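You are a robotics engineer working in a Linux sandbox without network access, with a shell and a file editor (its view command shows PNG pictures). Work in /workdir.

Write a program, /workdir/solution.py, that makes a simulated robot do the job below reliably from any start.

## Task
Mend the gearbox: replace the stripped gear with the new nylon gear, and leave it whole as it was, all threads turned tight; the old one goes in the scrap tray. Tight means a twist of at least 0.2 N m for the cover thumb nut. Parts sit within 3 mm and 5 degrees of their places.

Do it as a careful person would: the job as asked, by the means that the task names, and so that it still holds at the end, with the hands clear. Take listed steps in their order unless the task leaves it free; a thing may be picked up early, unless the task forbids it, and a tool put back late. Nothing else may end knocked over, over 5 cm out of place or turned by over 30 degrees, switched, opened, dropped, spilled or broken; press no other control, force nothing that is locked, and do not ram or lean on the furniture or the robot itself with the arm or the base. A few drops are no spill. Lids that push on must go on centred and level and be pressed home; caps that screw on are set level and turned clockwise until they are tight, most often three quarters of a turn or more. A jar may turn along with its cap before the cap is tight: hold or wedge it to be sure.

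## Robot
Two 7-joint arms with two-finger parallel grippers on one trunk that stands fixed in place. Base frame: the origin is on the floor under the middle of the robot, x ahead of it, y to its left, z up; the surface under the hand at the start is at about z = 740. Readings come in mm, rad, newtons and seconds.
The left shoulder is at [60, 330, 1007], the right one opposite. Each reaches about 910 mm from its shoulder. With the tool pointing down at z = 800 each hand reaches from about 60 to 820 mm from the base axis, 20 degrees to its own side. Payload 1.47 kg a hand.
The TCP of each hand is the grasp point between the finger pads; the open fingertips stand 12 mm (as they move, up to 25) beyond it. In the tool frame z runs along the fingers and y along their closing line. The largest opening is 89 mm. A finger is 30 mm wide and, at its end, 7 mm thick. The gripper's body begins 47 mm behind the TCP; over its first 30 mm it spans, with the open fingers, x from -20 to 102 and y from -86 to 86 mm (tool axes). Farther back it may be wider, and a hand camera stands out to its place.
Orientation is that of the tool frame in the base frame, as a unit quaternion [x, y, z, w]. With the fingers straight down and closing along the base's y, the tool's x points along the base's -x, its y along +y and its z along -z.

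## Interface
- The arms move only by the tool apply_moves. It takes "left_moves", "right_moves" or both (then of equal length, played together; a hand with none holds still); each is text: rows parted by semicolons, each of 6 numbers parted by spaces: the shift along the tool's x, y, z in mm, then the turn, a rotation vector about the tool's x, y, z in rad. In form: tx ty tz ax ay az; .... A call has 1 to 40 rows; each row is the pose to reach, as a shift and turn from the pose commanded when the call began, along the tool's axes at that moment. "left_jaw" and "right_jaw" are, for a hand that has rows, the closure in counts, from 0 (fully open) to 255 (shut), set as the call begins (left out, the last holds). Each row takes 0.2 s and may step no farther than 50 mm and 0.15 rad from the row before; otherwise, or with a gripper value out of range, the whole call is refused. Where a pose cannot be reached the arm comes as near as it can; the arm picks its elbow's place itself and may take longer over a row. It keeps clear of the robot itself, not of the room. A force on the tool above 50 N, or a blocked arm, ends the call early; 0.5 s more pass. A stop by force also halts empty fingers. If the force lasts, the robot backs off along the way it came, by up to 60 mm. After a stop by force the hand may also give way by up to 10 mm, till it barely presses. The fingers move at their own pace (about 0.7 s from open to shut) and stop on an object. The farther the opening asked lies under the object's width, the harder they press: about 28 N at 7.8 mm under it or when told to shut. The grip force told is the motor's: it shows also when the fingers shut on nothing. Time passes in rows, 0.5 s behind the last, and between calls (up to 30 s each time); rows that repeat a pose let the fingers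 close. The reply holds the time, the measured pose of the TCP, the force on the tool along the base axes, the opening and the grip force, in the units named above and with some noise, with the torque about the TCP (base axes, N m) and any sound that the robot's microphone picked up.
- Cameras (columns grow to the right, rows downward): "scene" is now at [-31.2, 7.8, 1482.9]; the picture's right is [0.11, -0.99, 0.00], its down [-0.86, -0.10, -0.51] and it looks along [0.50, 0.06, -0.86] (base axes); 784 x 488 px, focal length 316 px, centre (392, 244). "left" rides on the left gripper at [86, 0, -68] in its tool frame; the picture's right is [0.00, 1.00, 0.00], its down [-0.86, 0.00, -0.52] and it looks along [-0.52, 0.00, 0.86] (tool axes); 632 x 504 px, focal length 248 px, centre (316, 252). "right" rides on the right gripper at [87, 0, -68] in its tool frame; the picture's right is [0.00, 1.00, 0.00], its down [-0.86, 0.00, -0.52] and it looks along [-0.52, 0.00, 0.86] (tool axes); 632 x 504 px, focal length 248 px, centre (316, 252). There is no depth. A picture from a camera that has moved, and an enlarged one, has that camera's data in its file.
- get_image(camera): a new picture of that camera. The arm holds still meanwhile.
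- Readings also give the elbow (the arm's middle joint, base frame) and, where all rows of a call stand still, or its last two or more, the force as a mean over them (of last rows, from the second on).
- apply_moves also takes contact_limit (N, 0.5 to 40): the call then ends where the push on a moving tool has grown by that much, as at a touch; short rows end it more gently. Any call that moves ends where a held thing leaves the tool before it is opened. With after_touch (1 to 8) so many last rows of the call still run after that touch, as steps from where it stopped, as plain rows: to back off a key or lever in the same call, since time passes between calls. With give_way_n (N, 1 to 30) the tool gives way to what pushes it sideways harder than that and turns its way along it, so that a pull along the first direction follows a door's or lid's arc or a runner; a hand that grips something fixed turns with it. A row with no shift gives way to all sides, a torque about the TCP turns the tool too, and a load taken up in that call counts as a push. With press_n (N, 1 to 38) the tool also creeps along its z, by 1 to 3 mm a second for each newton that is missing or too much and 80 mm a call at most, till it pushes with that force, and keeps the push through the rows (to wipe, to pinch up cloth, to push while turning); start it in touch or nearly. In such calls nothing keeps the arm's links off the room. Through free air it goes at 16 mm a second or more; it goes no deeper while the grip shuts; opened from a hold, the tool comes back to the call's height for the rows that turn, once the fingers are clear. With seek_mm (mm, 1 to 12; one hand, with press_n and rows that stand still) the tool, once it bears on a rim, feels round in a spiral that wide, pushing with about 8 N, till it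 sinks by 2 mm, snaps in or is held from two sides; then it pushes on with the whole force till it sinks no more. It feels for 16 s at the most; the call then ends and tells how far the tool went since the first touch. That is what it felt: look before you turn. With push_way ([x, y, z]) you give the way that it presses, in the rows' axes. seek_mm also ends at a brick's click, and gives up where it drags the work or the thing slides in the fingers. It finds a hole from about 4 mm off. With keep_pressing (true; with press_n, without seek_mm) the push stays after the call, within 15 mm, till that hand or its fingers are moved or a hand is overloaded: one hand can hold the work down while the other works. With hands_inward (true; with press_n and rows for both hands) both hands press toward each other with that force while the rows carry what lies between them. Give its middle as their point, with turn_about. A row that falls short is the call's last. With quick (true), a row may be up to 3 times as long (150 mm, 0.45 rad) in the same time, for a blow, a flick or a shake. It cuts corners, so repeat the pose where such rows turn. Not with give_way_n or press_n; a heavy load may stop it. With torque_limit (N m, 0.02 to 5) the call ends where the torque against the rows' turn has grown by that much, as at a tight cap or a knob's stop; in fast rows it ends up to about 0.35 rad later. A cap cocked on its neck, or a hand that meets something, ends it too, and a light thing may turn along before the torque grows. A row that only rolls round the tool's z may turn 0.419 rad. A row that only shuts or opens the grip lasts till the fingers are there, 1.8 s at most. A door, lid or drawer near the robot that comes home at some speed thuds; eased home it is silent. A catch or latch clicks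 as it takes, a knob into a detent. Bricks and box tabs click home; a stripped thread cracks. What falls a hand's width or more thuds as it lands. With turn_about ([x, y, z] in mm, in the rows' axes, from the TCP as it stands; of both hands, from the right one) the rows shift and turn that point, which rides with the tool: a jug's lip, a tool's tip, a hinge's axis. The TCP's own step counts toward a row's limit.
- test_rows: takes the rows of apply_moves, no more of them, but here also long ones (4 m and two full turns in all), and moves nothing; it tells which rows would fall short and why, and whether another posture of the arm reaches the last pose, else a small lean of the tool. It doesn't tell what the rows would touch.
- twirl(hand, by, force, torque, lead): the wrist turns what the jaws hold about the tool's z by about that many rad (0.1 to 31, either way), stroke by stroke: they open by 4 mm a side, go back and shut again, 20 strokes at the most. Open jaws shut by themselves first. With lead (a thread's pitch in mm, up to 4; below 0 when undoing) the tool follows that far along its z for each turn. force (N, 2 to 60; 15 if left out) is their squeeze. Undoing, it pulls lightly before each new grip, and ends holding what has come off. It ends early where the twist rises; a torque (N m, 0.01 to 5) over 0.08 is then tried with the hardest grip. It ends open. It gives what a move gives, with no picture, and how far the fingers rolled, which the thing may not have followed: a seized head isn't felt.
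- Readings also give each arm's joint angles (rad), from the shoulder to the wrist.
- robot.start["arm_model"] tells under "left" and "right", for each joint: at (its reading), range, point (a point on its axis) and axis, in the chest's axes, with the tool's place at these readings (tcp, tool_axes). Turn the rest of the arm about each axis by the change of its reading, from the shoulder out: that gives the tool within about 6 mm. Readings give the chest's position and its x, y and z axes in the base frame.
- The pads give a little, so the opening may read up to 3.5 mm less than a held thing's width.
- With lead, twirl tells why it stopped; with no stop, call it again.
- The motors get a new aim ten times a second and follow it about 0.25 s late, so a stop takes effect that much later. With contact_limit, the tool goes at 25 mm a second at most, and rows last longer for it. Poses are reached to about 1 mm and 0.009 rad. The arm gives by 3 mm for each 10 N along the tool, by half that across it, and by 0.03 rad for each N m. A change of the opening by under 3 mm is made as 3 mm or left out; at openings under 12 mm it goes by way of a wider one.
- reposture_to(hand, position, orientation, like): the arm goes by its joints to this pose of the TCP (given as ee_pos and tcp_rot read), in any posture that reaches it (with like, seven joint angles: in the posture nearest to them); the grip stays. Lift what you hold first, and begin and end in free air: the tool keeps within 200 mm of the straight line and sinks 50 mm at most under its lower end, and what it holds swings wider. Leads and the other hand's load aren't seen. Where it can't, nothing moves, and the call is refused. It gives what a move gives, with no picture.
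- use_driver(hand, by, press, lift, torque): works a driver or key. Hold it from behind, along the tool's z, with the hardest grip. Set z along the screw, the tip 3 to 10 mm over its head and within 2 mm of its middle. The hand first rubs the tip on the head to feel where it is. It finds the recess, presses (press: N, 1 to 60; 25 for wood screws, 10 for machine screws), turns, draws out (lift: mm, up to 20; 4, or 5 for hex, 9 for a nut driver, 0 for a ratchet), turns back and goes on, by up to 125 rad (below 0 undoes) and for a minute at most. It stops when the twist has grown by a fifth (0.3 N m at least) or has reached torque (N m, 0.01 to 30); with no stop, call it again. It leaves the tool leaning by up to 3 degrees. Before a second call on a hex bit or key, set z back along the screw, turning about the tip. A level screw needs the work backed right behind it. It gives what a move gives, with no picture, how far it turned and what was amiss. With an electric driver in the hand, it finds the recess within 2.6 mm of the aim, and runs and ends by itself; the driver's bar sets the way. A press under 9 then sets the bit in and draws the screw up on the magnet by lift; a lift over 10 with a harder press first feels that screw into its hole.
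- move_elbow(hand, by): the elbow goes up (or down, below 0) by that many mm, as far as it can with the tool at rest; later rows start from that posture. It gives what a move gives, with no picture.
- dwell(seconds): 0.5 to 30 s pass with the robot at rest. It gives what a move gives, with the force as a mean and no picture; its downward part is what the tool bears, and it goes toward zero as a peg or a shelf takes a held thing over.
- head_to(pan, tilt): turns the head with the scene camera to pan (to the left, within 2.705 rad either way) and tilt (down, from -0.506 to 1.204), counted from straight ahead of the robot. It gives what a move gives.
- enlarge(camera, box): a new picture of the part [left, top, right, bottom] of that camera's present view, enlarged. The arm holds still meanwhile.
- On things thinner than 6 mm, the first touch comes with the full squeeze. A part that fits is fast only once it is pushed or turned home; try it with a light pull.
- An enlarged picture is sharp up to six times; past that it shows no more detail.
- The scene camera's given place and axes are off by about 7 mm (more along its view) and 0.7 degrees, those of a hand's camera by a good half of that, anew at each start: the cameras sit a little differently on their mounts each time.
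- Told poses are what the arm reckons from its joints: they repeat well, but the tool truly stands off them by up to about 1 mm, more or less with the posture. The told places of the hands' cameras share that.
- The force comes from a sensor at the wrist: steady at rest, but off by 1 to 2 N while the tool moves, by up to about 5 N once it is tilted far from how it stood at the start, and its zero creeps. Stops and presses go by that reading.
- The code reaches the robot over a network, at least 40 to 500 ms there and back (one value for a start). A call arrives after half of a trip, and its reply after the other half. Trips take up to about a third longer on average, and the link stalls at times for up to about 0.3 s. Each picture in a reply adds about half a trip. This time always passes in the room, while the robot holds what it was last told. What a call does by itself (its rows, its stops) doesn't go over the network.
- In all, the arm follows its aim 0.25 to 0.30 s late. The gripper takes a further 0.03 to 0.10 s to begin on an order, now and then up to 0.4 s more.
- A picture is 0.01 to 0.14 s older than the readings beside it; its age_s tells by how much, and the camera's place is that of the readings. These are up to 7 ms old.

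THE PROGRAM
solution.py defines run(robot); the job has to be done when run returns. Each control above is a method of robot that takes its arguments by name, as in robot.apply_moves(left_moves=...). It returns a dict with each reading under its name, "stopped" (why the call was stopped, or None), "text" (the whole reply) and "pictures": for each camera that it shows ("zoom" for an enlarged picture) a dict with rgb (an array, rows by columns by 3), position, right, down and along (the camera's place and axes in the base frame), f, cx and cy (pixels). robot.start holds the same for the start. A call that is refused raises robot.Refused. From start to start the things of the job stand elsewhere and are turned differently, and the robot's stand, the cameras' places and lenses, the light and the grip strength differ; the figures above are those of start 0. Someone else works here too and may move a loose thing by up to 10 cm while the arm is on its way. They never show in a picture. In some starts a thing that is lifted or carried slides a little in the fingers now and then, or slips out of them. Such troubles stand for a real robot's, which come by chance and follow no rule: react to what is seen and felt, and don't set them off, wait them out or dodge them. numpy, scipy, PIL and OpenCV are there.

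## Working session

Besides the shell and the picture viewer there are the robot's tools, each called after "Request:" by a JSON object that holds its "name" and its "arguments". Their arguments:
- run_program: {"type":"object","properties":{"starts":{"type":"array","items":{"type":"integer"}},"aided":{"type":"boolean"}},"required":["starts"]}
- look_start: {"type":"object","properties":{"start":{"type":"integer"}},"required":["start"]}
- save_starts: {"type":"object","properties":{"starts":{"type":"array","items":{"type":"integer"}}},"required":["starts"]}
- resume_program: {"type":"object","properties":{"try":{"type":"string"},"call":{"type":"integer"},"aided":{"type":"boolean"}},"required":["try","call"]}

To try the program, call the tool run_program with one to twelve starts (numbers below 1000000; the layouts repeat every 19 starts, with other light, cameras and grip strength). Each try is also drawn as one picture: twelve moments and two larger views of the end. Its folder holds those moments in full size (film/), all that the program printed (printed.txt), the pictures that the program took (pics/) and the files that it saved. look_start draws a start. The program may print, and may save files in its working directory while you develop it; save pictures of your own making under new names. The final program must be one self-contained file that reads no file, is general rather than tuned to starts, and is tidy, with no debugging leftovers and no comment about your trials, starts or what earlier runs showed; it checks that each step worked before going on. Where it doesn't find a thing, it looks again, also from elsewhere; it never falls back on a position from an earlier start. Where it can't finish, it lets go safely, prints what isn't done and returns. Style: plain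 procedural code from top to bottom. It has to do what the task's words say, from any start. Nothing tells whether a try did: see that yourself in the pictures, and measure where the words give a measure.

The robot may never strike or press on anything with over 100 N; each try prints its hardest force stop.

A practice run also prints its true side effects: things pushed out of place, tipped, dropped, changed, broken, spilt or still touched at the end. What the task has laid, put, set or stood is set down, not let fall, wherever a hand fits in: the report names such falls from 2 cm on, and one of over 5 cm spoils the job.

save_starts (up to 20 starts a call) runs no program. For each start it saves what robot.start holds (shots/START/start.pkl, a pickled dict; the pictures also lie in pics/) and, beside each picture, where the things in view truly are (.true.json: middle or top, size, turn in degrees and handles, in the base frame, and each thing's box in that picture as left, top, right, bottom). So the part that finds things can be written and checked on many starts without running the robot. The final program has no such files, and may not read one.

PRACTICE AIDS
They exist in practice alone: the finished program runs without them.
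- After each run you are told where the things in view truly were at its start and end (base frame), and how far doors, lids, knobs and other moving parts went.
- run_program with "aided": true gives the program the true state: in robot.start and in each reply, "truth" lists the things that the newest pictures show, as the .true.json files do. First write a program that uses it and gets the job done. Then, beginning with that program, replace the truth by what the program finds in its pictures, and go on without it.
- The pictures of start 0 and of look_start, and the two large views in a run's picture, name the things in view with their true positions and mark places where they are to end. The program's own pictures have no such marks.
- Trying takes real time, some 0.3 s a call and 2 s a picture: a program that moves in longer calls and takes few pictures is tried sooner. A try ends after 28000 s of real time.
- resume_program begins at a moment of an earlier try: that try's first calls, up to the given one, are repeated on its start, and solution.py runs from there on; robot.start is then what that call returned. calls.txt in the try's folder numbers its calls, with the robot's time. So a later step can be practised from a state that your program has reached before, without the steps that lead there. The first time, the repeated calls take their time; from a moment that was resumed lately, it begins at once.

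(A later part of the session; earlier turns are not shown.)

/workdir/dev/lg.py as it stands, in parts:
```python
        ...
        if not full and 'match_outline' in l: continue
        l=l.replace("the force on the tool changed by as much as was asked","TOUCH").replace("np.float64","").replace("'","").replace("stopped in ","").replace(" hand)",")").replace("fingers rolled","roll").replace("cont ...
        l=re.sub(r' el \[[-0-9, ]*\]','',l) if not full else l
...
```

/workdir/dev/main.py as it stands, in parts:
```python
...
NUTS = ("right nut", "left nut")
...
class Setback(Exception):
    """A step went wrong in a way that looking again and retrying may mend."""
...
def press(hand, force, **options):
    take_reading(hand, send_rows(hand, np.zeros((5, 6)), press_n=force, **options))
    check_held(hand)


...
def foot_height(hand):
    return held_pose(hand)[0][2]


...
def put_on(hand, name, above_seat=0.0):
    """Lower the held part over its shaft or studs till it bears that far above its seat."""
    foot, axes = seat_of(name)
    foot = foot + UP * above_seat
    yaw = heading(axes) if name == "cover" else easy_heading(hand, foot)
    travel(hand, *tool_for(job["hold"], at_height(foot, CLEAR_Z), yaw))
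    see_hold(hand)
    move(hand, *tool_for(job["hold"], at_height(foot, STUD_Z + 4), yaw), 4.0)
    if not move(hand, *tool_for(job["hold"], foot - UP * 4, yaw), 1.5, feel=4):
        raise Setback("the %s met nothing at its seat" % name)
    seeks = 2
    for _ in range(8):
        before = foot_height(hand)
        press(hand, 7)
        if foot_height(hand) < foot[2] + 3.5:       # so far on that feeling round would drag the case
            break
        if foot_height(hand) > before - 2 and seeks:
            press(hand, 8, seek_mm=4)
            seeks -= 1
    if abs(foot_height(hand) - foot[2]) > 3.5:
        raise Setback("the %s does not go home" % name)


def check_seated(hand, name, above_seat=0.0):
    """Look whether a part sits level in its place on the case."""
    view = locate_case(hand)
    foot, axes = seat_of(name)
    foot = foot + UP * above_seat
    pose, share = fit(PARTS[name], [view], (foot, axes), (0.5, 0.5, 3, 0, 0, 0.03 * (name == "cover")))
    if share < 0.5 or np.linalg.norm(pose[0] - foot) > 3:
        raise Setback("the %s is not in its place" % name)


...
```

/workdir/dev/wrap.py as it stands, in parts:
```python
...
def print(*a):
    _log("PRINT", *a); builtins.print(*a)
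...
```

```bash
cd /workdir; grep -n "does not go home" runs/037_start209/log.txt; n=$(grep -n "== put_on left new gear\|== put_on right new gear" runs/037_start209/log.txt | head -1 | cut -d: -f1); sed -n "$((n-14)),$((n+45))p" runs/037_start209/log.txt | sed -e "s/np.float64//g" -e "s/el \[[^]]*\]//" -e "s/the force on the tool changed by as much as was asked/TOUCH/" | cut -c1-220
```

```text
226:PRINT Trying again: the new gear does not go home
#151 apply l t561 [330.2, -11.1, 865.1] h-0 F [-0.2, -0.4, 0.0] w 64.9 g 0.0  {'left_jaw': 66}  
#152 dwell l t562 [330.5, -11.1, 865.0] h0 F [-0.3, -0.1, -0.1] w 64.9 g 0.0  {'seconds': 0.5}  
#153 enlarge left
    best_pose new gear -> (([316.2  -8.1 748.1] yaw -0.0 tilt 0.0), 0.96)
    measure left new gear -> ([316.2  -8.1 748.1] yaw -0.0 tilt 0.0)
#154 apply l t564 [315.9, -7.4, 851.1] h0 F [-0.3, -0.2, 0.2] w 38.0 g 0.1  {'left_jaw': 146}  
    loose_grip left new gear -> {}
    GRIP [316.2  -8.1 792.1] yaw -0 lean 0.00 24.0
== grasp new gear
#155 apply l t565 [316.0, -8.8, 851.1] h0 F [-0.3, 0.0, 0.1] w 38.0 g 0.1  {'left_jaw': 146}  
#156 apply l t568 [316.6, -8.2, 791.6] h0 F [-0.3, -0.2, 0.1] w 38.0 g 0.0  {'contact_limit': 5}  
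#157 apply l t570 [316.3, -8.3, 791.7] h-0 F [-1.1, -0.3, 0.4] w 23.7 g 28.5  {'left_jaw': 255}  
#158 apply l t573 [316.2, -8.6, 824.5] h0 F [-0.2, -0.2, -0.9] w 23.7 g 27.7  {'contact_limit': 7}  
#159 apply l t574 [316.5, -7.5, 869.1] h0 F [-0.1, 0.0, -0.7] w 23.7 g 27.5    
== put_on left new gear
#160 apply l t576 [415.4, -58.2, 869.9] h0 F [-0.4, 0.1, -0.9] w 23.7 g 27.9    
#161 dwell l t577 [415.0, -58.2, 869.1] h0 F [-0.1, 0.0, -0.8] w 23.7 g 28.0  {'seconds': 0.5}  
#162 enlarge left
      TRUE new nylon gear [415.0, -59.0, 840.0] yaw -52.0 tilt 0 [826.0, 854.0]
    see_hold left -> None
    HOLD [ 0.16 -0.05 42.8 ] [0. 0. 0.]
#163 apply l t578 [415.0, -58.0, 859.0] h0 F [0.1, -0.2, -0.9] w 23.7 g 28.0    
#164 apply l t584 [415.5, -58.5, 824.7] h0 F [-0.3, -0.1, 0.4] w 23.7 g 27.9  {'contact_limit': 4} stopped in row 27 (left hand): TOUCH 
#165 apply l t586 [415.6, -58.7, 824.7] h0 F [0.0, -0.3, 4.2] w 23.7 g 28.2  {'press_n': 7}  
#166 apply l t593 [414.5, -57.6, 824.8] h0 F [-0.8, 0.3, 0.9] w 23.7 g 27.9  {'press_n': 8, 'seek_mm': 4} stopped in row 5 (left hand): it sank and bears again, or is held from two sides ['the left tool went since the fi
#167 apply l t595 [414.9, -57.9, 824.8] h0 F [-2.7, 2.1, 5.6] w 23.7 g 27.7  {'press_n': 7}  
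#168 apply l t612 [411.1, -55.2, 824.4] h-0 F [-2.2, 1.0, 12.5] w 23.9 g 27.6  {'press_n': 8, 'seek_mm': 4}  ['the left tool went since the first touch: [-3.6, 2.8, -0.2]']
#169 apply l t613 [411.1, -55.1, 824.5] h-0 F [0.3, -1.5, 5.5] w 23.9 g 27.8  {'press_n': 7}  
#170 apply l t615 [411.0, -55.0, 824.5] h-0 F [0.4, -1.5, 5.6] w 23.9 g 28.0  {'press_n': 7}  
#171 apply l t616 [411.0, -54.9, 824.5] h-0 F [-0.3, -0.8, 7.3] w 23.9 g 27.6  {'press_n': 7}  
#172 apply l t618 [411.0, -54.9, 824.5] h-0 F [-0.4, -0.9, 7.4] w 23.9 g 27.7  {'press_n': 7}  
#173 apply l t620 [411.0, -54.8, 824.5] h-0 F [-0.3, -0.9, 7.3] w 23.9 g 28.3  {'press_n': 7}  
#174 apply l t621 [411.0, -54.8, 824.5] h-0 F [-0.2, -0.8, 7.2] w 23.9 g 28.1  {'press_n': 7}  
PRINT Trying again: the new gear does not go home
== recover
#175 apply l t623 [411.1, -54.7, 825.5] h-0 F [2.1, -3.0, 0.1] w 23.9 g 28.2  {'contact_limit': 7} stopped in row 4 (left hand): TOUCH 
#176 apply l t625 [411.2, -54.8, 825.3] h-0 F [-0.3, -0.1, -0.2] w 38.0 g 0.0  {'left_jaw': 146}  
#177 apply l t626 [410.0, -53.9, 851.1] h-0 F [-0.1, -0.1, 0.3] w 38.0 g 0.1    
== fit_part new gear
== locate_case left
#178 apply l t627 [491.3, -57.0, 878.7] h-0 F [-0.1, -0.1, 0.1] w 68.1 g 0.1  {'left_jaw': 60}  
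#179 dwell l t628 [490.8, -57.1, 878.6] h-0 F [-0.2, -0.3, 0.0] w 68.1 g 0.2  {'seconds': 0.5}  
#180 enlarge left
      TRUE new nylon gear [411.0, -57.0, 791.0] yaw -55.0 tilt 0 [777.0, 805.0]
      TRUE cover thumb nut [328.0, -139.0, 756.0] yaw 89.0 tilt 0 [749.0, 763.0]
      TRUE motor gear case [437.0, -57.0, 781.0] yaw -92.0 tilt 0 [749.0, 813.0]
== find_part new gear
#181 apply l t631 [416.6, -41.3, 886.7] h69 F [-0.3, 0.2, -0.2] w 65.1 g 0.1  {'left_jaw': 66}  
#182 dwell l t632 [416.7, -41.4, 886.6] h69 F [-0.5, -0.1, 0.1] w 65.1 g 0.0  {'seconds': 0.5}  
#183 enlarge left
#184 apply l t634 [424.6, -59.7, 886.2] h-0 F [-0.4, -0.1, -0.1] w 65.1 g 0.1  {'left_jaw': 66}  
#185 dwell l t636 [424.6, -59.6, 886.1] h0 F [-0.3, 0.1, -0.2] w 65.1 g 0.1  {'seconds': 0.5}  
#186 enlarge left
    best_pose new gear -> (([410.9 -56.  777.1] yaw -0.0 tilt 0.0), 0.86)
    measure left new gear -> ([410.9 -56.  777.1] yaw -0.0 tilt 0.0)
== locate_case left
#187 apply l t637 [487.0, -55.7, 879.7] h0 F [0.1, -0.3, 0.2] w 68.1 g 0.1  {'left_jaw': 60}  
#188 dwell l t638 [486.9, -55.5, 879.3] h0 F [-0.5, 0.0, 0.2] w 68.1 g 0.1  {'seconds': 0.5}  
#189 enlarge left
== grasp new gear
```

```bash
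cd /workdir; cat dev/po.py; python3 - <<'EOF'
import glob,re
seat={'new gear':777,'cover':795,'left nut':806,'right nut':806}
n=0
for f in sorted(glob.glob('runs/0*/log.txt')):
    if int(f.split('/')[1][:3])<16: continue
    L=open(f).read().split('\n')
    for i,l in enumerate(L):
        m=re.match(r'== put_on \w+ (.*)',l)
        if not m: continue
        name=m.group(1); hold=None; seq=[]
        for k in L[i+1:i+40]:
            if k.startswith('==') or k.startswith('PRINT'):
                if k.startswith('PRINT'): seq.append('FAIL')
                break
            h=re.match(r'\s+HOLD \[\s*(\S+)\s+(\S+)\s+([0-9.]+)',k)
            if h: hold=float(h.group(3))
            a=re.match(r'#\d+ apply . t\d+ \[([-0-9.]+), ([-0-9.]+), ([0-9.]+)\]',k)
            if a and hold and ('press_n' in k or 'contact_limit' in k):
                seq.append(('S' if 'seek' in k else 'p' if 'press_n' in k else 't')+'%.1f'%(float(a.group(3))-hold-seat[name]))
        n+=1
        if len(seq)>2 or (len(seq)==2 and seq[-1]!='FAIL' and abs(float(seq[-1][1:]))>1.6): print(f.split('/')[1],name,*seq)
print(n)
EOF
```

```text
import re,sys,glob,numpy as np
tot={}
for f in sorted(sum([glob.glob('/workdir/runs/%s_start*/log.txt'%a) for a in sys.argv[1:]],[])):
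    L=open(f).read().split('\n')
    for i,l in enumerate(L):
        if l.startswith('== put_on'):
            name=l[10:]; hz=None; seq=[]; p0=None
            for m in L[i+1:]:
                if m.startswith('=='): break
                if 'HOLD' in m: hz=float(re.search(r'\[(.*?)\]',m).group(1).split()[2])
                g=re.match(r'#(\d+) apply . t\d+ \[(.*?)\] h\S+ F \[(.*?)\]',m)
                if g and hz and ('press_n' in m or 'contact_limit' in m):
                    p=np.array(eval(g.group(2))); F=np.array(eval(g.group(3)))
                    if p0 is None: p0=p; F0=F; seq.append('#%s T%.1f'%(g.group(1),p[2]-hz))
                    else: seq.append('%s%.1f d%s F%s'%('S' if 'seek' in m else 'P',p[2]-hz,np.round(p-p0,1)[:2].tolist(),np.round(F-F0,1).tolist()))
            k=name.split()[-1]; tot.setdefault(k,[0,0]); tot[k][0]+=1
            if len(seq)>2: tot[k][1]+=1; print(f.split('/')[3],name,' | '.join(seq).replace(', ',','))
print(tot)
016_start1 new gear t39.4 p39.4
016_start11 left nut t24.9 p24.9
016_start8 cover t15.6 p3.7 p-0.3
016_start9 cover t46.0 p33.0 p29.5
020_start24 right nut t6.1 p5.7 S-0.1 p-0.1
020_start24 left nut t23.8 p23.8
020_start27 new gear t39.4 p39.4
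020_start28 cover t17.1 p6.0 p0.0
020_start28 right nut t28.7 p23.0
020_start29 left nut t6.3 p5.9 S-0.1 p-0.2
022_start34 cover t2.2 p2.2 S-2.2 p-2.2
022_start35 cover t29.4 p29.3
027_start107 right nut t2.8 p2.8 S2.4 p2.3 S0.5 p0.5
027_start110 new gear t39.4 p39.4
027_start110 cover t20.0 p19.9 S12.9 p11.9 S-1.1 p-1.2
027_start110 right nut t7.0 p6.6 S0.9 p0.8
027_start112 new gear t38.9 p38.9
027_start115 left nut t5.3 p4.6 S-2.8 p-2.8
027_start116 right nut t6.3 p5.5 S-0.1 p-0.1
036_start108 new gear t38.4 p38.4
036_start114 right nut t5.5 p5.2 S-0.3 p-0.3
036_start115 left nut t5.8 p5.5 S-0.3 p-0.4
037_start209 new gear t4.9 p4.9 S5.0 p5.0 S4.6 p4.7 p4.7 p4.7 p4.7 p4.7 p4.7 FAIL
222
```

```bash
cd /workdir; python3 - <<'EOF'
p='dev/main.py'
s=open(p).read()
old=s[s.index('    seeks = 2\n'):s.index('def check_seated(')]
new='''    # A part that seems this near has only slid in the fingers, and feeling round would drag the case.
    near = 3.5 if name in NUTS else 8.0
    seeks = 2
    for _ in range(8):
        before = foot_height(hand)
        press(hand, 7)
        if foot_height(hand) < foot[2] + 1.5:
            break
        if foot_height(hand) > before - 2:
            if foot_height(hand) < foot[2] + near or not seeks:
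                break
            press(hand, 8, seek_mm=4)
            seeks -= 1
    if abs(foot_height(hand) - foot[2]) > near:
        raise Setback("the %s does not go home" % name)


'''
s=s.replace(old,new)
open(p,'w').write(s)
EOF
awk 'length>120' dev/main.py; sed -n '/^def put_on/,/^def fit_part/p' dev/main.py; cp dev/main.py dev/main_v8.py; cp dev/main.py solution.py; python3 -c "import solution"; python3 - <<'EOF'
import ast,re
s=open('/workdir/solution.py').read()
t=ast.parse(s)
names=[n.name for n in t.body if isinstance(n,(ast.FunctionDef,ast.ClassDef))]+[x.id for n in t.body if isinstance(n,ast.Assign) for tg in n.targets for x in ast.walk(tg) if isinstance(x,ast.Name)]
print("unused:",[n for n in names if len(re.findall(r'\b%s\b'%n,s))<2])
EOF
```

```text
def put_on(hand, name, above_seat=0.0):
    """Lower the held part over its shaft or studs till it bears that far above its seat."""
    foot, axes = seat_of(name)
    foot = foot + UP * above_seat
    yaw = heading(axes) if name == "cover" else easy_heading(hand, foot)
    travel(hand, *tool_for(job["hold"], at_height(foot, CLEAR_Z), yaw))
    see_hold(hand)
    move(hand, *tool_for(job["hold"], at_height(foot, STUD_Z + 4), yaw), 4.0)
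    if not move(hand, *tool_for(job["hold"], foot - UP * 4, yaw), 1.5, feel=4):
        raise Setback("the %s met nothing at its seat" % name)
    # A part that seems this near has only slid in the fingers, and feeling round would drag the case.
    near = 3.5 if name in NUTS else 8.0
    seeks = 2
    for _ in range(8):
        before = foot_height(hand)
        press(hand, 7)
        if foot_height(hand) < foot[2] + 1.5:
            break
        if foot_height(hand) > before - 2:
            if foot_height(hand) < foot[2] + near or not seeks:
                break
            press(hand, 8, seek_mm=4)
            seeks -= 1
    if abs(foot_height(hand) - foot[2]) > near:
        raise Setback("the %s does not go home" % name)


def check_seated(hand, name, above_seat=0.0):
    """Look whether a part sits level in its place on the case."""
    view = locate_case(hand)
    foot, axes = seat_of(name)
    foot = foot + UP * above_seat
    pose, share = fit(PARTS[name], [view], (foot, axes), (0.5, 0.5, 3, 0, 0, 0.03 * (name == "cover")))
    if share < 0.5 or np.linalg.norm(pose[0] - foot) > 3:
        raise Setback("the %s is not in its place" % name)


def fit_part(name):
unused: ['run']
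```

Request:
{"name": "run_program", "arguments": {"starts": [304,305,306,307,308,309,310,311,312,313,314,315], "aided": false}}

```text
start 304: the program ran to its end; ended at 1276 s after 320 calls; force stops 0; side effects: none; picture: runs/038_start304/film.png
truly, at the start (base frame, mm): new nylon gear middle [316.0, -9.0, 763.0], turned -52.0 degrees; gear cover middle [415.0, -60.0, 806.0], turned -90.0 degrees; cover thumb nut middle [415.0, -2.0, 807.0], turned -90.0 degrees; cover thumb nut middle [415.0, -118.0, 807.0], turned -90.0 degrees; mend scrap top [455.0, 160.0, 753.0], turned -90.0 degrees; scrap tray middle [455.0, 160.0, 763.0], turned -90.0 degrees; motor gear case middle [441.0, -60.0, 781.0], turned -90.0 degrees; repair kit board middle [415.0, -60.0, 744.0], turned -90.0 degrees; gearbox leaflet middle [746.0, -67.0, 873.0], turned -74.0 degrees
truly, at the end (base frame, mm): new nylon gear middle [414.0, -59.0, 791.0], turned -51.0 degrees; gear cover middle [415.0, -58.0, 806.0], turned -90.0 degrees; cover thumb nut middle [414.0, -1.0, 807.0], turned 64.0 degrees; cover thumb nut middle [414.0, -117.0, 807.0], turned 54.0 degrees; stripped gear middle [455.0, 159.0, 767.0], turned -90.0 degrees; mend scrap top [455.0, 160.0, 753.0], turned -90.0 degrees; scrap tray middle [455.0, 160.0, 763.0], turned -90.0 degrees; motor gear case middle [440.0, -59.0, 781.0], turned -90.0 degrees; repair kit board middle [415.0, -60.0, 744.0], turned -90.0 degrees
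Trying again: the right nut slipped out of the fingers
The gearbox is mended.

start 305: the program ran to its end; ended at 1248 s after 307 calls; force stops 0; side effects: none; picture: runs/038_start305/film.png
truly, at the start (base frame, mm): new nylon gear middle [466.0, -251.0, 763.0], turned -109.0 degrees; gear cover middle [465.0, -60.0, 806.0], turned -90.0 degrees; cover thumb nut middle [465.0, -2.0, 807.0], turned -90.0 degrees; cover thumb nut middle [465.0, -118.0, 807.0], turned -90.0 degrees; mend scrap top [505.0, 160.0, 753.0], turned -90.0 degrees; motor gear case middle [491.0, -60.0, 781.0], turned -90.0 degrees; repair kit board middle [465.0, -60.0, 744.0], turned -90.0 degrees; gearbox leaflet middle [772.0, -167.0, 873.0], turned -91.0 degrees; scrap tray middle [505.0, 160.0, 763.0], turned -90.0 degrees
truly, at the end (base frame, mm): gear cover middle [465.0, -59.0, 806.0], turned -91.0 degrees; cover thumb nut middle [465.0, -1.0, 807.0], turned 63.0 degrees; cover thumb nut middle [463.0, -117.0, 807.0], turned -121.0 degrees; stripped gear middle [505.0, 160.0, 767.0], turned -90.0 degrees; mend scrap top [505.0, 160.0, 753.0], turned -90.0 degrees; scrap tray middle [505.0, 160.0, 763.0], turned -90.0 degrees; motor gear case middle [490.0, -59.0, 781.0], turned -91.0 degrees; repair kit board middle [465.0, -60.0, 744.0], turned -90.0 degrees
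The gearbox is mended.

start 306: the program ran to its end; ended at 1449 s after 383 calls; force stops 0; side effects: none; picture: runs/038_start306/film.png
truly, at the start (base frame, mm): new nylon gear middle [483.0, -126.0, 763.0], turned -68.0 degrees; gear cover middle [465.0, 90.0, 806.0], turned -90.0 degrees; cover thumb nut middle [465.0, 148.0, 807.0], turned -90.0 degrees; cover thumb nut middle [465.0, 32.0, 807.0], turned -90.0 degrees; mend scrap top [505.0, 310.0, 753.0], turned -90.0 degrees; scrap tray middle [505.0, 310.0, 763.0], turned -90.0 degrees; motor gear case middle [491.0, 90.0, 781.0], turned -90.0 degrees; repair kit board middle [465.0, 90.0, 744.0], turned -90.0 degrees; gearbox leaflet middle [773.0, 113.0, 873.0], turned -77.0 degrees
truly, at the end (base frame, mm): gear cover middle [465.0, 92.0, 806.0], turned -91.0 degrees; cover thumb nut middle [465.0, 150.0, 807.0], turned 66.0 degrees; cover thumb nut middle [463.0, 34.0, 807.0], turned -120.0 degrees; stripped gear middle [505.0, 311.0, 767.0], turned -75.0 degrees; mend scrap top [505.0, 310.0, 753.0], turned -90.0 degrees; scrap tray middle [505.0, 310.0, 763.0], turned -90.0 degrees; motor gear case middle [490.0, 91.0, 781.0], turned -91.0 degrees; repair kit board middle [465.0, 90.0, 744.0], turned -90.0 degrees
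The gearbox is mended.

start 307: the program ran to its end; ended at 1641 s after 344 calls; force stops 0; side effects: none; picture: runs/038_start307/film.png
truly, at the start (base frame, mm): new nylon gear middle [349.0, -223.0, 763.0], turned 136.0 degrees; gear cover middle [465.0, -10.0, 806.0], turned -90.0 degrees; cover thumb nut middle [465.0, 48.0, 807.0], turned -90.0 degrees; cover thumb nut middle [465.0, -68.0, 807.0], turned -90.0 degrees; mend scrap top [505.0, 210.0, 753.0], turned -90.0 degrees; scrap tray middle [505.0, 210.0, 763.0], turned -90.0 degrees; motor gear case middle [491.0, -10.0, 781.0], turned -90.0 degrees; repair kit board middle [465.0, -10.0, 744.0], turned -90.0 degrees; gearbox leaflet middle [758.0, 21.0, 873.0], turned -76.0 degrees
truly, at the end (base frame, mm): gear cover middle [464.0, -8.0, 806.0], turned -91.0 degrees; cover thumb nut middle [465.0, 50.0, 807.0], turned 62.0 degrees; cover thumb nut middle [462.0, -66.0, 807.0], turned 58.0 degrees; stripped gear middle [504.0, 211.0, 767.0], turned -88.0 degrees; mend scrap top [505.0, 210.0, 753.0], turned -90.0 degrees; scrap tray middle [505.0, 210.0, 763.0], turned -90.0 degrees; motor gear case middle [489.0, -9.0, 781.0], turned -91.0 degrees; repair kit board middle [465.0, -10.0, 744.0], turned -90.0 degrees
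The gearbox is mended.

start 308: the program ran to its end; ended at 1488 s after 376 calls; force stops 0; side effects: none; picture: runs/038_start308/film.png
truly, at the start (base frame, mm): new nylon gear middle [567.0, -59.0, 763.0], turned 132.0 degrees; gear cover middle [515.0, 90.0, 806.0], turned -90.0 degrees; cover thumb nut middle [515.0, 148.0, 807.0], turned -90.0 degrees; cover thumb nut middle [515.0, 32.0, 807.0], turned -90.0 degrees; mend scrap top [555.0, 310.0, 753.0], turned -90.0 degrees; motor gear case middle [541.0, 90.0, 781.0], turned -90.0 degrees; repair kit board middle [515.0, 90.0, 744.0], turned -90.0 degrees; scrap tray middle [555.0, 310.0, 763.0], turned -90.0 degrees
truly, at the end (base frame, mm): gear cover middle [515.0, 90.0, 806.0], turned -91.0 degrees; cover thumb nut middle [515.0, 148.0, 807.0], turned 68.0 degrees; cover thumb nut middle [513.0, 32.0, 807.0], turned -118.0 degrees; stripped gear middle [553.0, 309.0, 767.0], turned -75.0 degrees; mend scrap top [555.0, 310.0, 753.0], turned -90.0 degrees; scrap tray middle [555.0, 310.0, 763.0], turned -90.0 degrees; motor gear case middle [540.0, 89.0, 781.0], turned -91.0 degrees; repair kit board middle [515.0, 90.0, 744.0], turned -90.0 degrees
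The gearbox is mended.

start 309: the program ran to its end; ended at 1220 s after 292 calls; force stops 0; side effects: none; picture: runs/038_start309/film.png
truly, at the start (base frame, mm): new nylon gear middle [498.0, -213.0, 763.0], turned -144.0 degrees; gear cover middle [565.0, -60.0, 806.0], turned -90.0 degrees; cover thumb nut middle [565.0, -2.0, 807.0], turned -90.0 degrees; cover thumb nut middle [565.0, -118.0, 807.0], turned -90.0 degrees; mend scrap top [605.0, 160.0, 753.0], turned -90.0 degrees; motor gear case middle [591.0, -60.0, 781.0], turned -90.0 degrees; repair kit board middle [565.0, -60.0, 744.0], turned -90.0 degrees; scrap tray middle [605.0, 160.0, 763.0], turned -90.0 degrees
truly, at the end (base frame, mm): gear cover middle [566.0, -60.0, 806.0], turned -90.0 degrees; cover thumb nut middle [565.0, -2.0, 807.0], turned -114.0 degrees; cover thumb nut middle [565.0, -118.0, 807.0], turned -118.0 degrees; stripped gear middle [604.0, 159.0, 767.0], turned -91.0 degrees; mend scrap top [605.0, 160.0, 753.0], turned -90.0 degrees; scrap tray middle [605.0, 160.0, 763.0], turned -90.0 degrees
The gearbox is mended.

start 310: the program ran to its end; ended at 1283 s after 321 calls; force stops 0; side effects: none; picture: runs/038_start310/film.png
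truly, at the start (base frame, mm): new nylon gear middle [401.0, -188.0, 763.0], turned 137.0 degrees; gear cover middle [415.0, -10.0, 806.0], turned -90.0 degrees; cover thumb nut middle [415.0, 48.0, 807.0], turned -90.0 degrees; cover thumb nut middle [415.0, -68.0, 807.0], turned -90.0 degrees; mend scrap top [455.0, 210.0, 753.0], turned -90.0 degrees; motor gear case middle [441.0, -10.0, 781.0], turned -90.0 degrees; repair kit board middle [415.0, -10.0, 744.0], turned -90.0 degrees; scrap tray middle [455.0, 210.0, 763.0], turned -90.0 degrees; gearbox leaflet middle [686.0, -7.0, 873.0], turned -92.0 degrees
truly, at the end (base frame, mm): gear cover middle [415.0, -9.0, 806.0], turned -91.0 degrees; cover thumb nut middle [415.0, 49.0, 807.0], turned 62.0 degrees; cover thumb nut middle [414.0, -67.0, 807.0], turned 60.0 degrees; stripped gear middle [455.0, 210.0, 767.0], turned -89.0 degrees; mend scrap top [455.0, 210.0, 753.0], turned -90.0 degrees; scrap tray middle [455.0, 210.0, 763.0], turned -90.0 degrees; motor gear case middle [440.0, -9.0, 781.0], turned -91.0 degrees; repair kit board middle [415.0, -10.0, 744.0], turned -90.0 degrees
The gearbox is mended.

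start 311: the program ran to its end; ended at 1705 s after 396 calls; force stops 0; side effects: none; picture: runs/038_start311/film.png
truly, at the start (base frame, mm): new nylon gear middle [432.0, -92.0, 763.0], turned -10.0 degrees; gear cover middle [515.0, 40.0, 806.0], turned -90.0 degrees; cover thumb nut middle [515.0, 98.0, 807.0], turned -90.0 degrees; cover thumb nut middle [515.0, -18.0, 807.0], turned -90.0 degrees; mend scrap top [555.0, 260.0, 753.0], turned -90.0 degrees; motor gear case middle [541.0, 40.0, 781.0], turned -90.0 degrees; scrap tray middle [555.0, 260.0, 763.0], turned -90.0 degrees; repair kit board middle [515.0, 40.0, 744.0], turned -90.0 degrees; gearbox leaflet middle [802.0, -56.0, 873.0], turned -104.0 degrees
truly, at the end (base frame, mm): gear cover middle [514.0, 40.0, 806.0], turned -91.0 degrees; cover thumb nut middle [515.0, 98.0, 807.0], turned 62.0 degrees; cover thumb nut middle [513.0, -18.0, 807.0], turned -118.0 degrees; stripped gear middle [555.0, 260.0, 767.0], turned -81.0 degrees; mend scrap top [555.0, 260.0, 753.0], turned -90.0 degrees; scrap tray middle [555.0, 260.0, 763.0], turned -90.0 degrees; motor gear case middle [540.0, 40.0, 781.0], turned -91.0 degrees; repair kit board middle [515.0, 40.0, 744.0], turned -90.0 degrees
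Trying again: the fingers did not close on the new gear
The gearbox is mended.

start 312: the program ran to its end; ended at 1173 s after 327 calls; force stops 0; side effects: none; picture: runs/038_start312/film.png
truly, at the start (base frame, mm): new nylon gear middle [416.0, -26.0, 763.0], turned 103.0 degrees; gear cover middle [515.0, -60.0, 806.0], turned -90.0 degrees; cover thumb nut middle [515.0, -2.0, 807.0], turned -90.0 degrees; cover thumb nut middle [515.0, -118.0, 807.0], turned -90.0 degrees; mend scrap top [555.0, 160.0, 753.0], turned -90.0 degrees; scrap tray middle [555.0, 160.0, 763.0], turned -90.0 degrees; motor gear case middle [541.0, -60.0, 781.0], turned -90.0 degrees; repair kit board middle [515.0, -60.0, 744.0], turned -90.0 degrees; gearbox leaflet middle [784.0, -157.0, 873.0], turned -84.0 degrees
truly, at the end (base frame, mm): new nylon gear middle [514.0, -59.0, 791.0], turned 93.0 degrees; gear cover middle [515.0, -59.0, 806.0], turned -91.0 degrees; cover thumb nut middle [515.0, -1.0, 807.0], turned 68.0 degrees; cover thumb nut middle [514.0, -117.0, 807.0], turned -116.0 degrees; stripped gear middle [554.0, 161.0, 767.0], turned -90.0 degrees; mend scrap top [555.0, 160.0, 753.0], turned -90.0 degrees; scrap tray middle [555.0, 160.0, 763.0], turned -90.0 degrees; motor gear case middle [540.0, -59.0, 781.0], turned -91.0 degrees
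Trying again: the fingers did not close on the new gear
The gearbox is mended.

start 313: the program ran to its end; ended at 1349 s after 320 calls; force stops 0; side effects: none; picture: runs/038_start313/film.png
truly, at the start (base frame, mm): new nylon gear middle [383.0, -268.0, 763.0], turned 142.0 degrees; gear cover middle [465.0, -60.0, 806.0], turned -90.0 degrees; cover thumb nut middle [465.0, -2.0, 807.0], turned -90.0 degrees; cover thumb nut middle [465.0, -118.0, 807.0], turned -90.0 degrees; mend scrap top [505.0, 160.0, 753.0], turned -90.0 degrees; scrap tray middle [505.0, 160.0, 763.0], turned -90.0 degrees; motor gear case middle [491.0, -60.0, 781.0], turned -90.0 degrees; repair kit board middle [465.0, -60.0, 744.0], turned -90.0 degrees; gearbox leaflet middle [818.0, 29.0, 873.0], turned -84.0 degrees
truly, at the end (base frame, mm): gear cover middle [465.0, -60.0, 806.0], turned -91.0 degrees; cover thumb nut middle [465.0, -2.0, 807.0], turned 66.0 degrees; cover thumb nut middle [463.0, -118.0, 807.0], turned 57.0 degrees; stripped gear middle [505.0, 159.0, 767.0], turned -91.0 degrees; mend scrap top [505.0, 160.0, 753.0], turned -90.0 degrees; scrap tray middle [505.0, 160.0, 763.0], turned -90.0 degrees; motor gear case middle [490.0, -60.0, 781.0], turned -91.0 degrees; repair kit board middle [465.0, -60.0, 744.0], turned -90.0 degrees
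The gearbox is mended.

start 314: the program ran to its end; ended at 1423 s after 369 calls; force stops 0; side effects: none; picture: runs/038_start314/film.png
truly, at the start (base frame, mm): new nylon gear middle [411.0, -84.0, 763.0], turned -162.0 degrees; gear cover middle [515.0, 90.0, 806.0], turned -90.0 degrees; cover thumb nut middle [515.0, 148.0, 807.0], turned -90.0 degrees; cover thumb nut middle [515.0, 32.0, 807.0], turned -90.0 degrees; mend scrap top [555.0, 310.0, 753.0], turned -90.0 degrees; motor gear case middle [541.0, 90.0, 781.0], turned -90.0 degrees; scrap tray middle [555.0, 310.0, 763.0], turned -90.0 degrees; repair kit board middle [515.0, 90.0, 744.0], turned -90.0 degrees
truly, at the end (base frame, mm): gear cover middle [515.0, 91.0, 806.0], turned -91.0 degrees; cover thumb nut middle [515.0, 149.0, 807.0], turned 61.0 degrees; cover thumb nut middle [514.0, 33.0, 807.0], turned -119.0 degrees; stripped gear middle [554.0, 310.0, 767.0], turned -75.0 degrees; mend scrap top [555.0, 310.0, 753.0], turned -90.0 degrees; scrap tray middle [555.0, 310.0, 763.0], turned -90.0 degrees; motor gear case middle [541.0, 91.0, 781.0], turned -91.0 degrees
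The gearbox is mended.

start 315: the program ran to its end; ended at 1168 s after 299 calls; force stops 0; side effects: none; picture: runs/038_start315/film.png
truly, at the start (base frame, mm): new nylon gear middle [283.0, -210.0, 761.0], turned 102.0 degrees; gear cover middle [415.0, -60.0, 806.0], turned -90.0 degrees; cover thumb nut middle [415.0, -2.0, 807.0], turned -90.0 degrees; cover thumb nut middle [415.0, -118.0, 807.0], turned -90.0 degrees; mend scrap top [455.0, 160.0, 753.0], turned -90.0 degrees; scrap tray middle [455.0, 160.0, 763.0], turned -90.0 degrees; motor gear case middle [441.0, -60.0, 781.0], turned -90.0 degrees; repair kit board middle [415.0, -60.0, 744.0], turned -90.0 degrees; gearbox leaflet middle [688.0, -136.0, 873.0], turned -99.0 degrees
truly, at the end (base frame, mm): gear cover middle [414.0, -58.0, 806.0], turned -91.0 degrees; cover thumb nut middle [414.0, 0.0, 807.0], turned 66.0 degrees; cover thumb nut middle [414.0, -116.0, 807.0], turned 65.0 degrees; stripped gear middle [454.0, 160.0, 767.0], turned -90.0 degrees; mend scrap top [455.0, 160.0, 753.0], turned -90.0 degrees; scrap tray middle [455.0, 160.0, 763.0], turned -90.0 degrees; gearbox leaflet middle [688.0, -136.0, 873.0], turned -99.0 degrees; motor gear case middle [440.0, -58.0, 781.0], turned -90.0 degrees; repair kit board middle [415.0, -60.0, 744.0], turned -90.0 degrees
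The gearbox is mended.
```

Request:
{"name": "run_program", "arguments": {"starts": [316,317,318,319,320,321,322,323,324,325,326,327], "aided": false}}

```text
start 316: the program ran to its end; ended at 1229 s after 301 calls; force stops 0; side effects: none; picture: runs/039_start316/film.png
truly, at the start (base frame, mm): new nylon gear middle [496.0, -182.0, 763.0], turned 99.0 degrees; gear cover middle [415.0, -60.0, 806.0], turned -90.0 degrees; cover thumb nut middle [415.0, -2.0, 807.0], turned -90.0 degrees; cover thumb nut middle [415.0, -118.0, 807.0], turned -90.0 degrees; mend scrap top [455.0, 160.0, 753.0], turned -90.0 degrees; scrap tray middle [455.0, 160.0, 763.0], turned -90.0 degrees; motor gear case middle [441.0, -60.0, 781.0], turned -90.0 degrees; repair kit board middle [415.0, -60.0, 744.0], turned -90.0 degrees; gearbox leaflet middle [768.0, 48.0, 873.0], turned -101.0 degrees
truly, at the end (base frame, mm): gear cover middle [415.0, -58.0, 806.0], turned -91.0 degrees; cover thumb nut middle [415.0, 0.0, 807.0], turned 66.0 degrees; cover thumb nut middle [414.0, -116.0, 807.0], turned 63.0 degrees; stripped gear middle [454.0, 160.0, 767.0], turned -90.0 degrees; mend scrap top [455.0, 160.0, 753.0], turned -90.0 degrees; scrap tray middle [455.0, 160.0, 763.0], turned -90.0 degrees; motor gear case middle [440.0, -58.0, 781.0], turned -91.0 degrees; repair kit board middle [415.0, -60.0, 744.0], turned -90.0 degrees
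The gearbox is mended.

start 317: the program ran to its end; ended at 1462 s after 385 calls; force stops 0; side effects: none; picture: runs/039_start317/film.png
truly, at the start (base frame, mm): new nylon gear middle [379.0, -175.0, 763.0], turned 142.0 degrees; gear cover middle [465.0, -10.0, 806.0], turned -90.0 degrees; cover thumb nut middle [465.0, 48.0, 807.0], turned -90.0 degrees; cover thumb nut middle [465.0, -68.0, 807.0], turned -90.0 degrees; mend scrap top [505.0, 210.0, 753.0], turned -90.0 degrees; motor gear case middle [491.0, -10.0, 781.0], turned -90.0 degrees; repair kit board middle [465.0, -10.0, 744.0], turned -90.0 degrees; scrap tray middle [505.0, 210.0, 763.0], turned -90.0 degrees; gearbox leaflet middle [737.0, -91.0, 873.0], turned -91.0 degrees
truly, at the end (base frame, mm): gear cover middle [464.0, -8.0, 806.0], turned -91.0 degrees; cover thumb nut middle [464.0, 49.0, 807.0], turned 61.0 degrees; cover thumb nut middle [463.0, -67.0, 807.0], turned -118.0 degrees; stripped gear middle [504.0, 210.0, 767.0], turned -88.0 degrees; mend scrap top [505.0, 210.0, 753.0], turned -90.0 degrees; scrap tray middle [505.0, 210.0, 763.0], turned -90.0 degrees; motor gear case middle [489.0, -9.0, 781.0], turned -91.0 degrees; repair kit board middle [465.0, -10.0, 744.0], turned -90.0 degrees; gearbox leaflet middle [737.0, -91.0, 873.0], turned -91.0 degrees
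Trying again: the fingers did not close on the cover
Trying again: the cover slipped out of the fingers
The gearbox is mended.

start 318: the program ran to its end; ended at 1591 s after 337 calls; force stops 0; side effects: none; picture: runs/039_start318/film.png
truly, at the start (base frame, mm): new nylon gear middle [506.0, -270.0, 763.0], turned -7.0 degrees; gear cover middle [465.0, -110.0, 806.0], turned -90.0 degrees; cover thumb nut middle [465.0, -52.0, 807.0], turned -90.0 degrees; cover thumb nut middle [465.0, -168.0, 807.0], turned -90.0 degrees; mend scrap top [505.0, 110.0, 753.0], turned -90.0 degrees; scrap tray middle [505.0, 110.0, 763.0], turned -90.0 degrees; motor gear case middle [491.0, -110.0, 781.0], turned -90.0 degrees; repair kit board middle [465.0, -110.0, 744.0], turned -90.0 degrees
truly, at the end (base frame, mm): gear cover middle [464.0, -111.0, 806.0], turned -90.0 degrees; cover thumb nut middle [464.0, -53.0, 807.0], turned -114.0 degrees; cover thumb nut middle [463.0, -169.0, 807.0], turned 58.0 degrees; stripped gear middle [504.0, 109.0, 767.0], turned -90.0 degrees; mend scrap top [505.0, 110.0, 753.0], turned -90.0 degrees; scrap tray middle [505.0, 110.0, 763.0], turned -90.0 degrees; motor gear case middle [489.0, -111.0, 781.0], turned -90.0 degrees; repair kit board middle [465.0, -110.0, 744.0], turned -90.0 degrees
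The gearbox is mended.

start 319: the program ran to its end; ended at 1222 s after 326 calls; force stops 0; side effects: none; picture: runs/039_start319/film.png
truly, at the start (base frame, mm): new nylon gear middle [505.0, -177.0, 763.0], turned 16.0 degrees; gear cover middle [515.0, -10.0, 806.0], turned -90.0 degrees; cover thumb nut middle [515.0, 48.0, 807.0], turned -90.0 degrees; cover thumb nut middle [515.0, -68.0, 807.0], turned -90.0 degrees; mend scrap top [555.0, 210.0, 753.0], turned -90.0 degrees; motor gear case middle [541.0, -10.0, 781.0], turned -90.0 degrees; repair kit board middle [515.0, -10.0, 744.0], turned -90.0 degrees; scrap tray middle [555.0, 210.0, 763.0], turned -90.0 degrees
truly, at the end (base frame, mm): gear cover middle [515.0, -8.0, 806.0], turned -91.0 degrees; cover thumb nut middle [515.0, 49.0, 807.0], turned 62.0 degrees; cover thumb nut middle [514.0, -67.0, 807.0], turned -115.0 degrees; stripped gear middle [554.0, 210.0, 767.0], turned -86.0 degrees; mend scrap top [555.0, 210.0, 753.0], turned -90.0 degrees; scrap tray middle [555.0, 210.0, 763.0], turned -90.0 degrees; motor gear case middle [540.0, -9.0, 781.0], turned -91.0 degrees; repair kit board middle [515.0, -10.0, 744.0], turned -90.0 degrees
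The gearbox is mended.

start 320: the program ran to its end; ended at 1344 s after 324 calls; force stops 0; side effects: none; picture: runs/039_start320/film.png
truly, at the start (base frame, mm): new nylon gear middle [420.0, -69.0, 763.0], turned 29.0 degrees; gear cover middle [515.0, -10.0, 806.0], turned -90.0 degrees; cover thumb nut middle [515.0, 48.0, 807.0], turned -90.0 degrees; cover thumb nut middle [515.0, -68.0, 807.0], turned -90.0 degrees; mend scrap top [555.0, 210.0, 753.0], turned -90.0 degrees; scrap tray middle [555.0, 210.0, 763.0], turned -90.0 degrees; motor gear case middle [541.0, -10.0, 781.0], turned -90.0 degrees; repair kit board middle [515.0, -10.0, 744.0], turned -90.0 degrees
truly, at the end (base frame, mm): gear cover middle [515.0, -10.0, 806.0], turned -91.0 degrees; cover thumb nut middle [515.0, 48.0, 807.0], turned 63.0 degrees; cover thumb nut middle [514.0, -68.0, 807.0], turned -117.0 degrees; stripped gear middle [554.0, 210.0, 767.0], turned -87.0 degrees; mend scrap top [555.0, 210.0, 753.0], turned -90.0 degrees; scrap tray middle [555.0, 210.0, 763.0], turned -90.0 degrees; motor gear case middle [540.0, -11.0, 781.0], turned -91.0 degrees; repair kit board middle [515.0, -10.0, 744.0], turned -90.0 degrees
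The gearbox is mended.

start 321: the program ran to its end; ended at 1324 s after 357 calls; force stops 0; side effects: none; picture: runs/039_start321/film.png
truly, at the start (base frame, mm): new nylon gear middle [454.0, -219.0, 763.0], turned 123.0 degrees; gear cover middle [415.0, -60.0, 806.0], turned -90.0 degrees; cover thumb nut middle [415.0, -2.0, 807.0], turned -90.0 degrees; cover thumb nut middle [415.0, -118.0, 807.0], turned -90.0 degrees; mend scrap top [455.0, 160.0, 753.0], turned -90.0 degrees; scrap tray middle [455.0, 160.0, 763.0], turned -90.0 degrees; gearbox leaflet middle [681.0, -80.0, 873.0], turned -87.0 degrees; motor gear case middle [441.0, -60.0, 781.0], turned -90.0 degrees; repair kit board middle [415.0, -60.0, 744.0], turned -90.0 degrees
truly, at the end (base frame, mm): gear cover middle [414.0, -59.0, 806.0], turned 89.0 degrees; cover thumb nut middle [414.0, 0.0, 807.0], turned 59.0 degrees; cover thumb nut middle [413.0, -116.0, 807.0], turned 62.0 degrees; stripped gear middle [454.0, 160.0, 767.0], turned -90.0 degrees; mend scrap top [455.0, 160.0, 753.0], turned -90.0 degrees; scrap tray middle [455.0, 160.0, 763.0], turned -90.0 degrees; motor gear case middle [439.0, -58.0, 781.0], turned -91.0 degrees; repair kit board middle [415.0, -60.0, 744.0], turned -90.0 degrees
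Trying again: the fingers did not close on the cover
The gearbox is mended.

start 322: the program ran to its end; ended at 1756 s after 341 calls; force stops 0; side effects: none; picture: runs/039_start322/film.png
truly, at the start (base frame, mm): new nylon gear middle [459.0, -319.0, 763.0], turned 104.0 degrees; gear cover middle [465.0, -110.0, 806.0], turned -90.0 degrees; cover thumb nut middle [465.0, -52.0, 807.0], turned -90.0 degrees; cover thumb nut middle [465.0, -168.0, 807.0], turned -90.0 degrees; mend scrap top [505.0, 110.0, 753.0], turned -90.0 degrees; motor gear case middle [491.0, -110.0, 781.0], turned -90.0 degrees; scrap tray middle [505.0, 110.0, 763.0], turned -90.0 degrees; repair kit board middle [465.0, -110.0, 744.0], turned -90.0 degrees
truly, at the end (base frame, mm): gear cover middle [464.0, -108.0, 806.0], turned -91.0 degrees; cover thumb nut middle [465.0, -51.0, 807.0], turned -122.0 degrees; cover thumb nut middle [462.0, -167.0, 807.0], turned 60.0 degrees; stripped gear middle [504.0, 109.0, 767.0], turned -90.0 degrees; mend scrap top [505.0, 110.0, 753.0], turned -90.0 degrees; scrap tray middle [505.0, 110.0, 763.0], turned -90.0 degrees; motor gear case middle [489.0, -109.0, 781.0], turned -91.0 degrees; repair kit board middle [465.0, -110.0, 744.0], turned -90.0 degrees
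The gearbox is whole, but not felt to be tight: the fingers slip on the left nut

start 323: the program ran to its end; ended at 1238 s after 306 calls; force stops 0; side effects: none; picture: runs/039_start323/film.png
truly, at the start (base frame, mm): new nylon gear middle [316.0, -9.0, 763.0], turned -52.0 degrees; gear cover middle [415.0, -60.0, 806.0], turned -90.0 degrees; cover thumb nut middle [415.0, -2.0, 807.0], turned -90.0 degrees; cover thumb nut middle [415.0, -118.0, 807.0], turned -90.0 degrees; mend scrap top [455.0, 160.0, 753.0], turned -90.0 degrees; scrap tray middle [455.0, 160.0, 763.0], turned -90.0 degrees; motor gear case middle [441.0, -60.0, 781.0], turned -90.0 degrees; repair kit board middle [415.0, -60.0, 744.0], turned -90.0 degrees; gearbox leaflet middle [746.0, -67.0, 873.0], turned -74.0 degrees
truly, at the end (base frame, mm): new nylon gear middle [415.0, -58.0, 791.0], turned -52.0 degrees; gear cover middle [415.0, -59.0, 806.0], turned -91.0 degrees; cover thumb nut middle [416.0, 0.0, 807.0], turned 67.0 degrees; cover thumb nut middle [414.0, -116.0, 807.0], turned 61.0 degrees; stripped gear middle [453.0, 159.0, 767.0], turned -90.0 degrees; mend scrap top [455.0, 160.0, 753.0], turned -90.0 degrees; scrap tray middle [455.0, 160.0, 763.0], turned -90.0 degrees; motor gear case middle [441.0, -58.0, 781.0], turned -91.0 degrees; repair kit board middle [415.0, -60.0, 744.0], turned -90.0 degrees
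The gearbox is mended.

start 324: the program ran to its end; ended at 1404 s after 312 calls; force stops 0; side effects: none; picture: runs/039_start324/film.png
truly, at the start (base frame, mm): new nylon gear middle [466.0, -251.0, 763.0], turned -109.0 degrees; gear cover middle [465.0, -60.0, 806.0], turned -90.0 degrees; cover thumb nut middle [465.0, -2.0, 807.0], turned -90.0 degrees; cover thumb nut middle [465.0, -118.0, 807.0], turned -90.0 degrees; mend scrap top [505.0, 160.0, 753.0], turned -90.0 degrees; motor gear case middle [491.0, -60.0, 781.0], turned -90.0 degrees; repair kit board middle [465.0, -60.0, 744.0], turned -90.0 degrees; scrap tray middle [505.0, 160.0, 763.0], turned -90.0 degrees; gearbox leaflet middle [772.0, -167.0, 873.0], turned -91.0 degrees
truly, at the end (base frame, mm): gear cover middle [463.0, -58.0, 806.0], turned -91.0 degrees; cover thumb nut middle [464.0, 0.0, 807.0], turned 59.0 degrees; cover thumb nut middle [462.0, -116.0, 807.0], turned 60.0 degrees; stripped gear middle [504.0, 161.0, 767.0], turned -90.0 degrees; mend scrap top [505.0, 160.0, 753.0], turned -90.0 degrees; scrap tray middle [505.0, 160.0, 763.0], turned -90.0 degrees; motor gear case middle [489.0, -58.0, 781.0], turned -91.0 degrees; repair kit board middle [465.0, -60.0, 744.0], turned -90.0 degrees
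The gearbox is mended.

start 325: the program ran to its end; ended at 1558 s after 400 calls; force stops 0; side effects: none; picture: runs/039_start325/film.png
truly, at the start (base frame, mm): new nylon gear middle [483.0, -126.0, 763.0], turned -68.0 degrees; gear cover middle [465.0, 90.0, 806.0], turned -90.0 degrees; cover thumb nut middle [465.0, 148.0, 807.0], turned -90.0 degrees; cover thumb nut middle [465.0, 32.0, 807.0], turned -90.0 degrees; mend scrap top [505.0, 310.0, 753.0], turned -90.0 degrees; scrap tray middle [505.0, 310.0, 763.0], turned -90.0 degrees; motor gear case middle [491.0, 90.0, 781.0], turned -90.0 degrees; repair kit board middle [465.0, 90.0, 744.0], turned -90.0 degrees; gearbox leaflet middle [773.0, 113.0, 873.0], turned -77.0 degrees
truly, at the end (base frame, mm): gear cover middle [463.0, 91.0, 806.0], turned -91.0 degrees; cover thumb nut middle [464.0, 149.0, 807.0], turned 55.0 degrees; cover thumb nut middle [462.0, 33.0, 807.0], turned -117.0 degrees; stripped gear middle [505.0, 310.0, 767.0], turned -75.0 degrees; mend scrap top [505.0, 310.0, 753.0], turned -90.0 degrees; scrap tray middle [505.0, 310.0, 763.0], turned -90.0 degrees; motor gear case middle [489.0, 91.0, 781.0], turned -91.0 degrees; repair kit board middle [465.0, 90.0, 744.0], turned -90.0 degrees
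The gearbox is mended.

start 326: the program ran to its end; ended at 1190 s after 321 calls; force stops 0; side effects: none; picture: runs/039_start326/film.png
truly, at the start (base frame, mm): new nylon gear middle [349.0, -223.0, 763.0], turned 136.0 degrees; gear cover middle [465.0, -10.0, 806.0], turned -90.0 degrees; cover thumb nut middle [465.0, 48.0, 807.0], turned -90.0 degrees; cover thumb nut middle [465.0, -68.0, 807.0], turned -90.0 degrees; mend scrap top [505.0, 210.0, 753.0], turned -90.0 degrees; scrap tray middle [505.0, 210.0, 763.0], turned -90.0 degrees; motor gear case middle [491.0, -10.0, 781.0], turned -90.0 degrees; repair kit board middle [465.0, -10.0, 744.0], turned -90.0 degrees; gearbox leaflet middle [758.0, 21.0, 873.0], turned -76.0 degrees
truly, at the end (base frame, mm): gear cover middle [465.0, -9.0, 806.0], turned -91.0 degrees; cover thumb nut middle [464.0, 49.0, 807.0], turned 66.0 degrees; cover thumb nut middle [463.0, -67.0, 807.0], turned -119.0 degrees; stripped gear middle [505.0, 209.0, 767.0], turned -88.0 degrees; mend scrap top [505.0, 210.0, 753.0], turned -90.0 degrees; scrap tray middle [505.0, 210.0, 763.0], turned -90.0 degrees; motor gear case middle [490.0, -10.0, 781.0], turned -91.0 degrees; repair kit board middle [465.0, -10.0, 744.0], turned -90.0 degrees
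The gearbox is mended.

start 327: the program ran to its end; ended at 1440 s after 417 calls; force stops 0; side effects: none; picture: runs/039_start327/film.png
truly, at the start (base frame, mm): new nylon gear middle [567.0, -59.0, 763.0], turned 132.0 degrees; gear cover middle [515.0, 90.0, 806.0], turned -90.0 degrees; cover thumb nut middle [515.0, 148.0, 807.0], turned -90.0 degrees; cover thumb nut middle [515.0, 32.0, 807.0], turned -90.0 degrees; mend scrap top [555.0, 310.0, 753.0], turned -90.0 degrees; motor gear case middle [541.0, 90.0, 781.0], turned -90.0 degrees; repair kit board middle [515.0, 90.0, 744.0], turned -90.0 degrees; scrap tray middle [555.0, 310.0, 763.0], turned -90.0 degrees
truly, at the end (base frame, mm): gear cover middle [515.0, 90.0, 806.0], turned -90.0 degrees; cover thumb nut middle [514.0, 148.0, 807.0], turned 63.0 degrees; cover thumb nut middle [514.0, 32.0, 807.0], turned -123.0 degrees; stripped gear middle [553.0, 311.0, 767.0], turned 149.0 degrees; mend scrap top [555.0, 310.0, 753.0], turned -90.0 degrees; scrap tray middle [555.0, 310.0, 763.0], turned -90.0 degrees; motor gear case middle [540.0, 90.0, 781.0], turned -90.0 degrees; repair kit board middle [515.0, 90.0, 744.0], turned -90.0 degrees
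Trying again: the stripped gear slipped out of the fingers
The gearbox is mended.
```

```bash
cd /workdir; ls runs/039_start321/pics/*.png | xargs -n1 basename | tr '\n' ' '; python3 - <<'EOF'
from PIL import Image
import glob
fs=sorted(glob.glob('/workdir/runs/039_start321/pics/*_zoom.png'))
pick=[fs[12],fs[-1]]
ims=[Image.open(f).convert('RGB') for f in pick]
ims=[i.resize((int(i.width*560/i.height),560)) for i in ims]
W=sum(i.width for i in ims); m=Image.new('RGB',(W,560)); x=0
for i in ims: m.paste(i,(x,0)); x+=i.width
m.save('/workdir/pics/cover321.png'); print(pick)
EOF
```

```text
000_left.png 000_right.png 000_scene.png 021_zoom.png 025_zoom.png 033_zoom.png 036_zoom.png 042_zoom.png 047_zoom.png 048_right.png 061_zoom.png 067_zoom.png 070_zoom.png 075_zoom.png 080_zoom.png 081_left.png 084_scene.png 091_zoom.png 095_zoom.png 117_zoom.png 120_zoom.png 148_zoom.png 151_zoom.png 168_zoom.png 175_left.png 183_left.png 189_zoom.png 193_zoom.png 197_zoom.png 208_zoom.png 217_zoom.png 220_zoom.png 224_zoom.png 229_zoom.png 238_zoom.png 242_zoom.png 246_zoom.png 249_right.png 260_zoom.png 267_zoom.png 284_zoom.png 292_zoom.png 299_zoom.png 302_zoom.png 305_zoom.png 315_zoom.png 324_zoom.png 346_zoom.png 349_zoom.png 352_zoom.png 356_zoom.png 365_zoom.png 373_zoom.png 395_zoom.png ['/workdir/runs/039_start321/pics/095_zoom.png', '/workdir/runs/039_start321/pics/395_zoom.png']
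```

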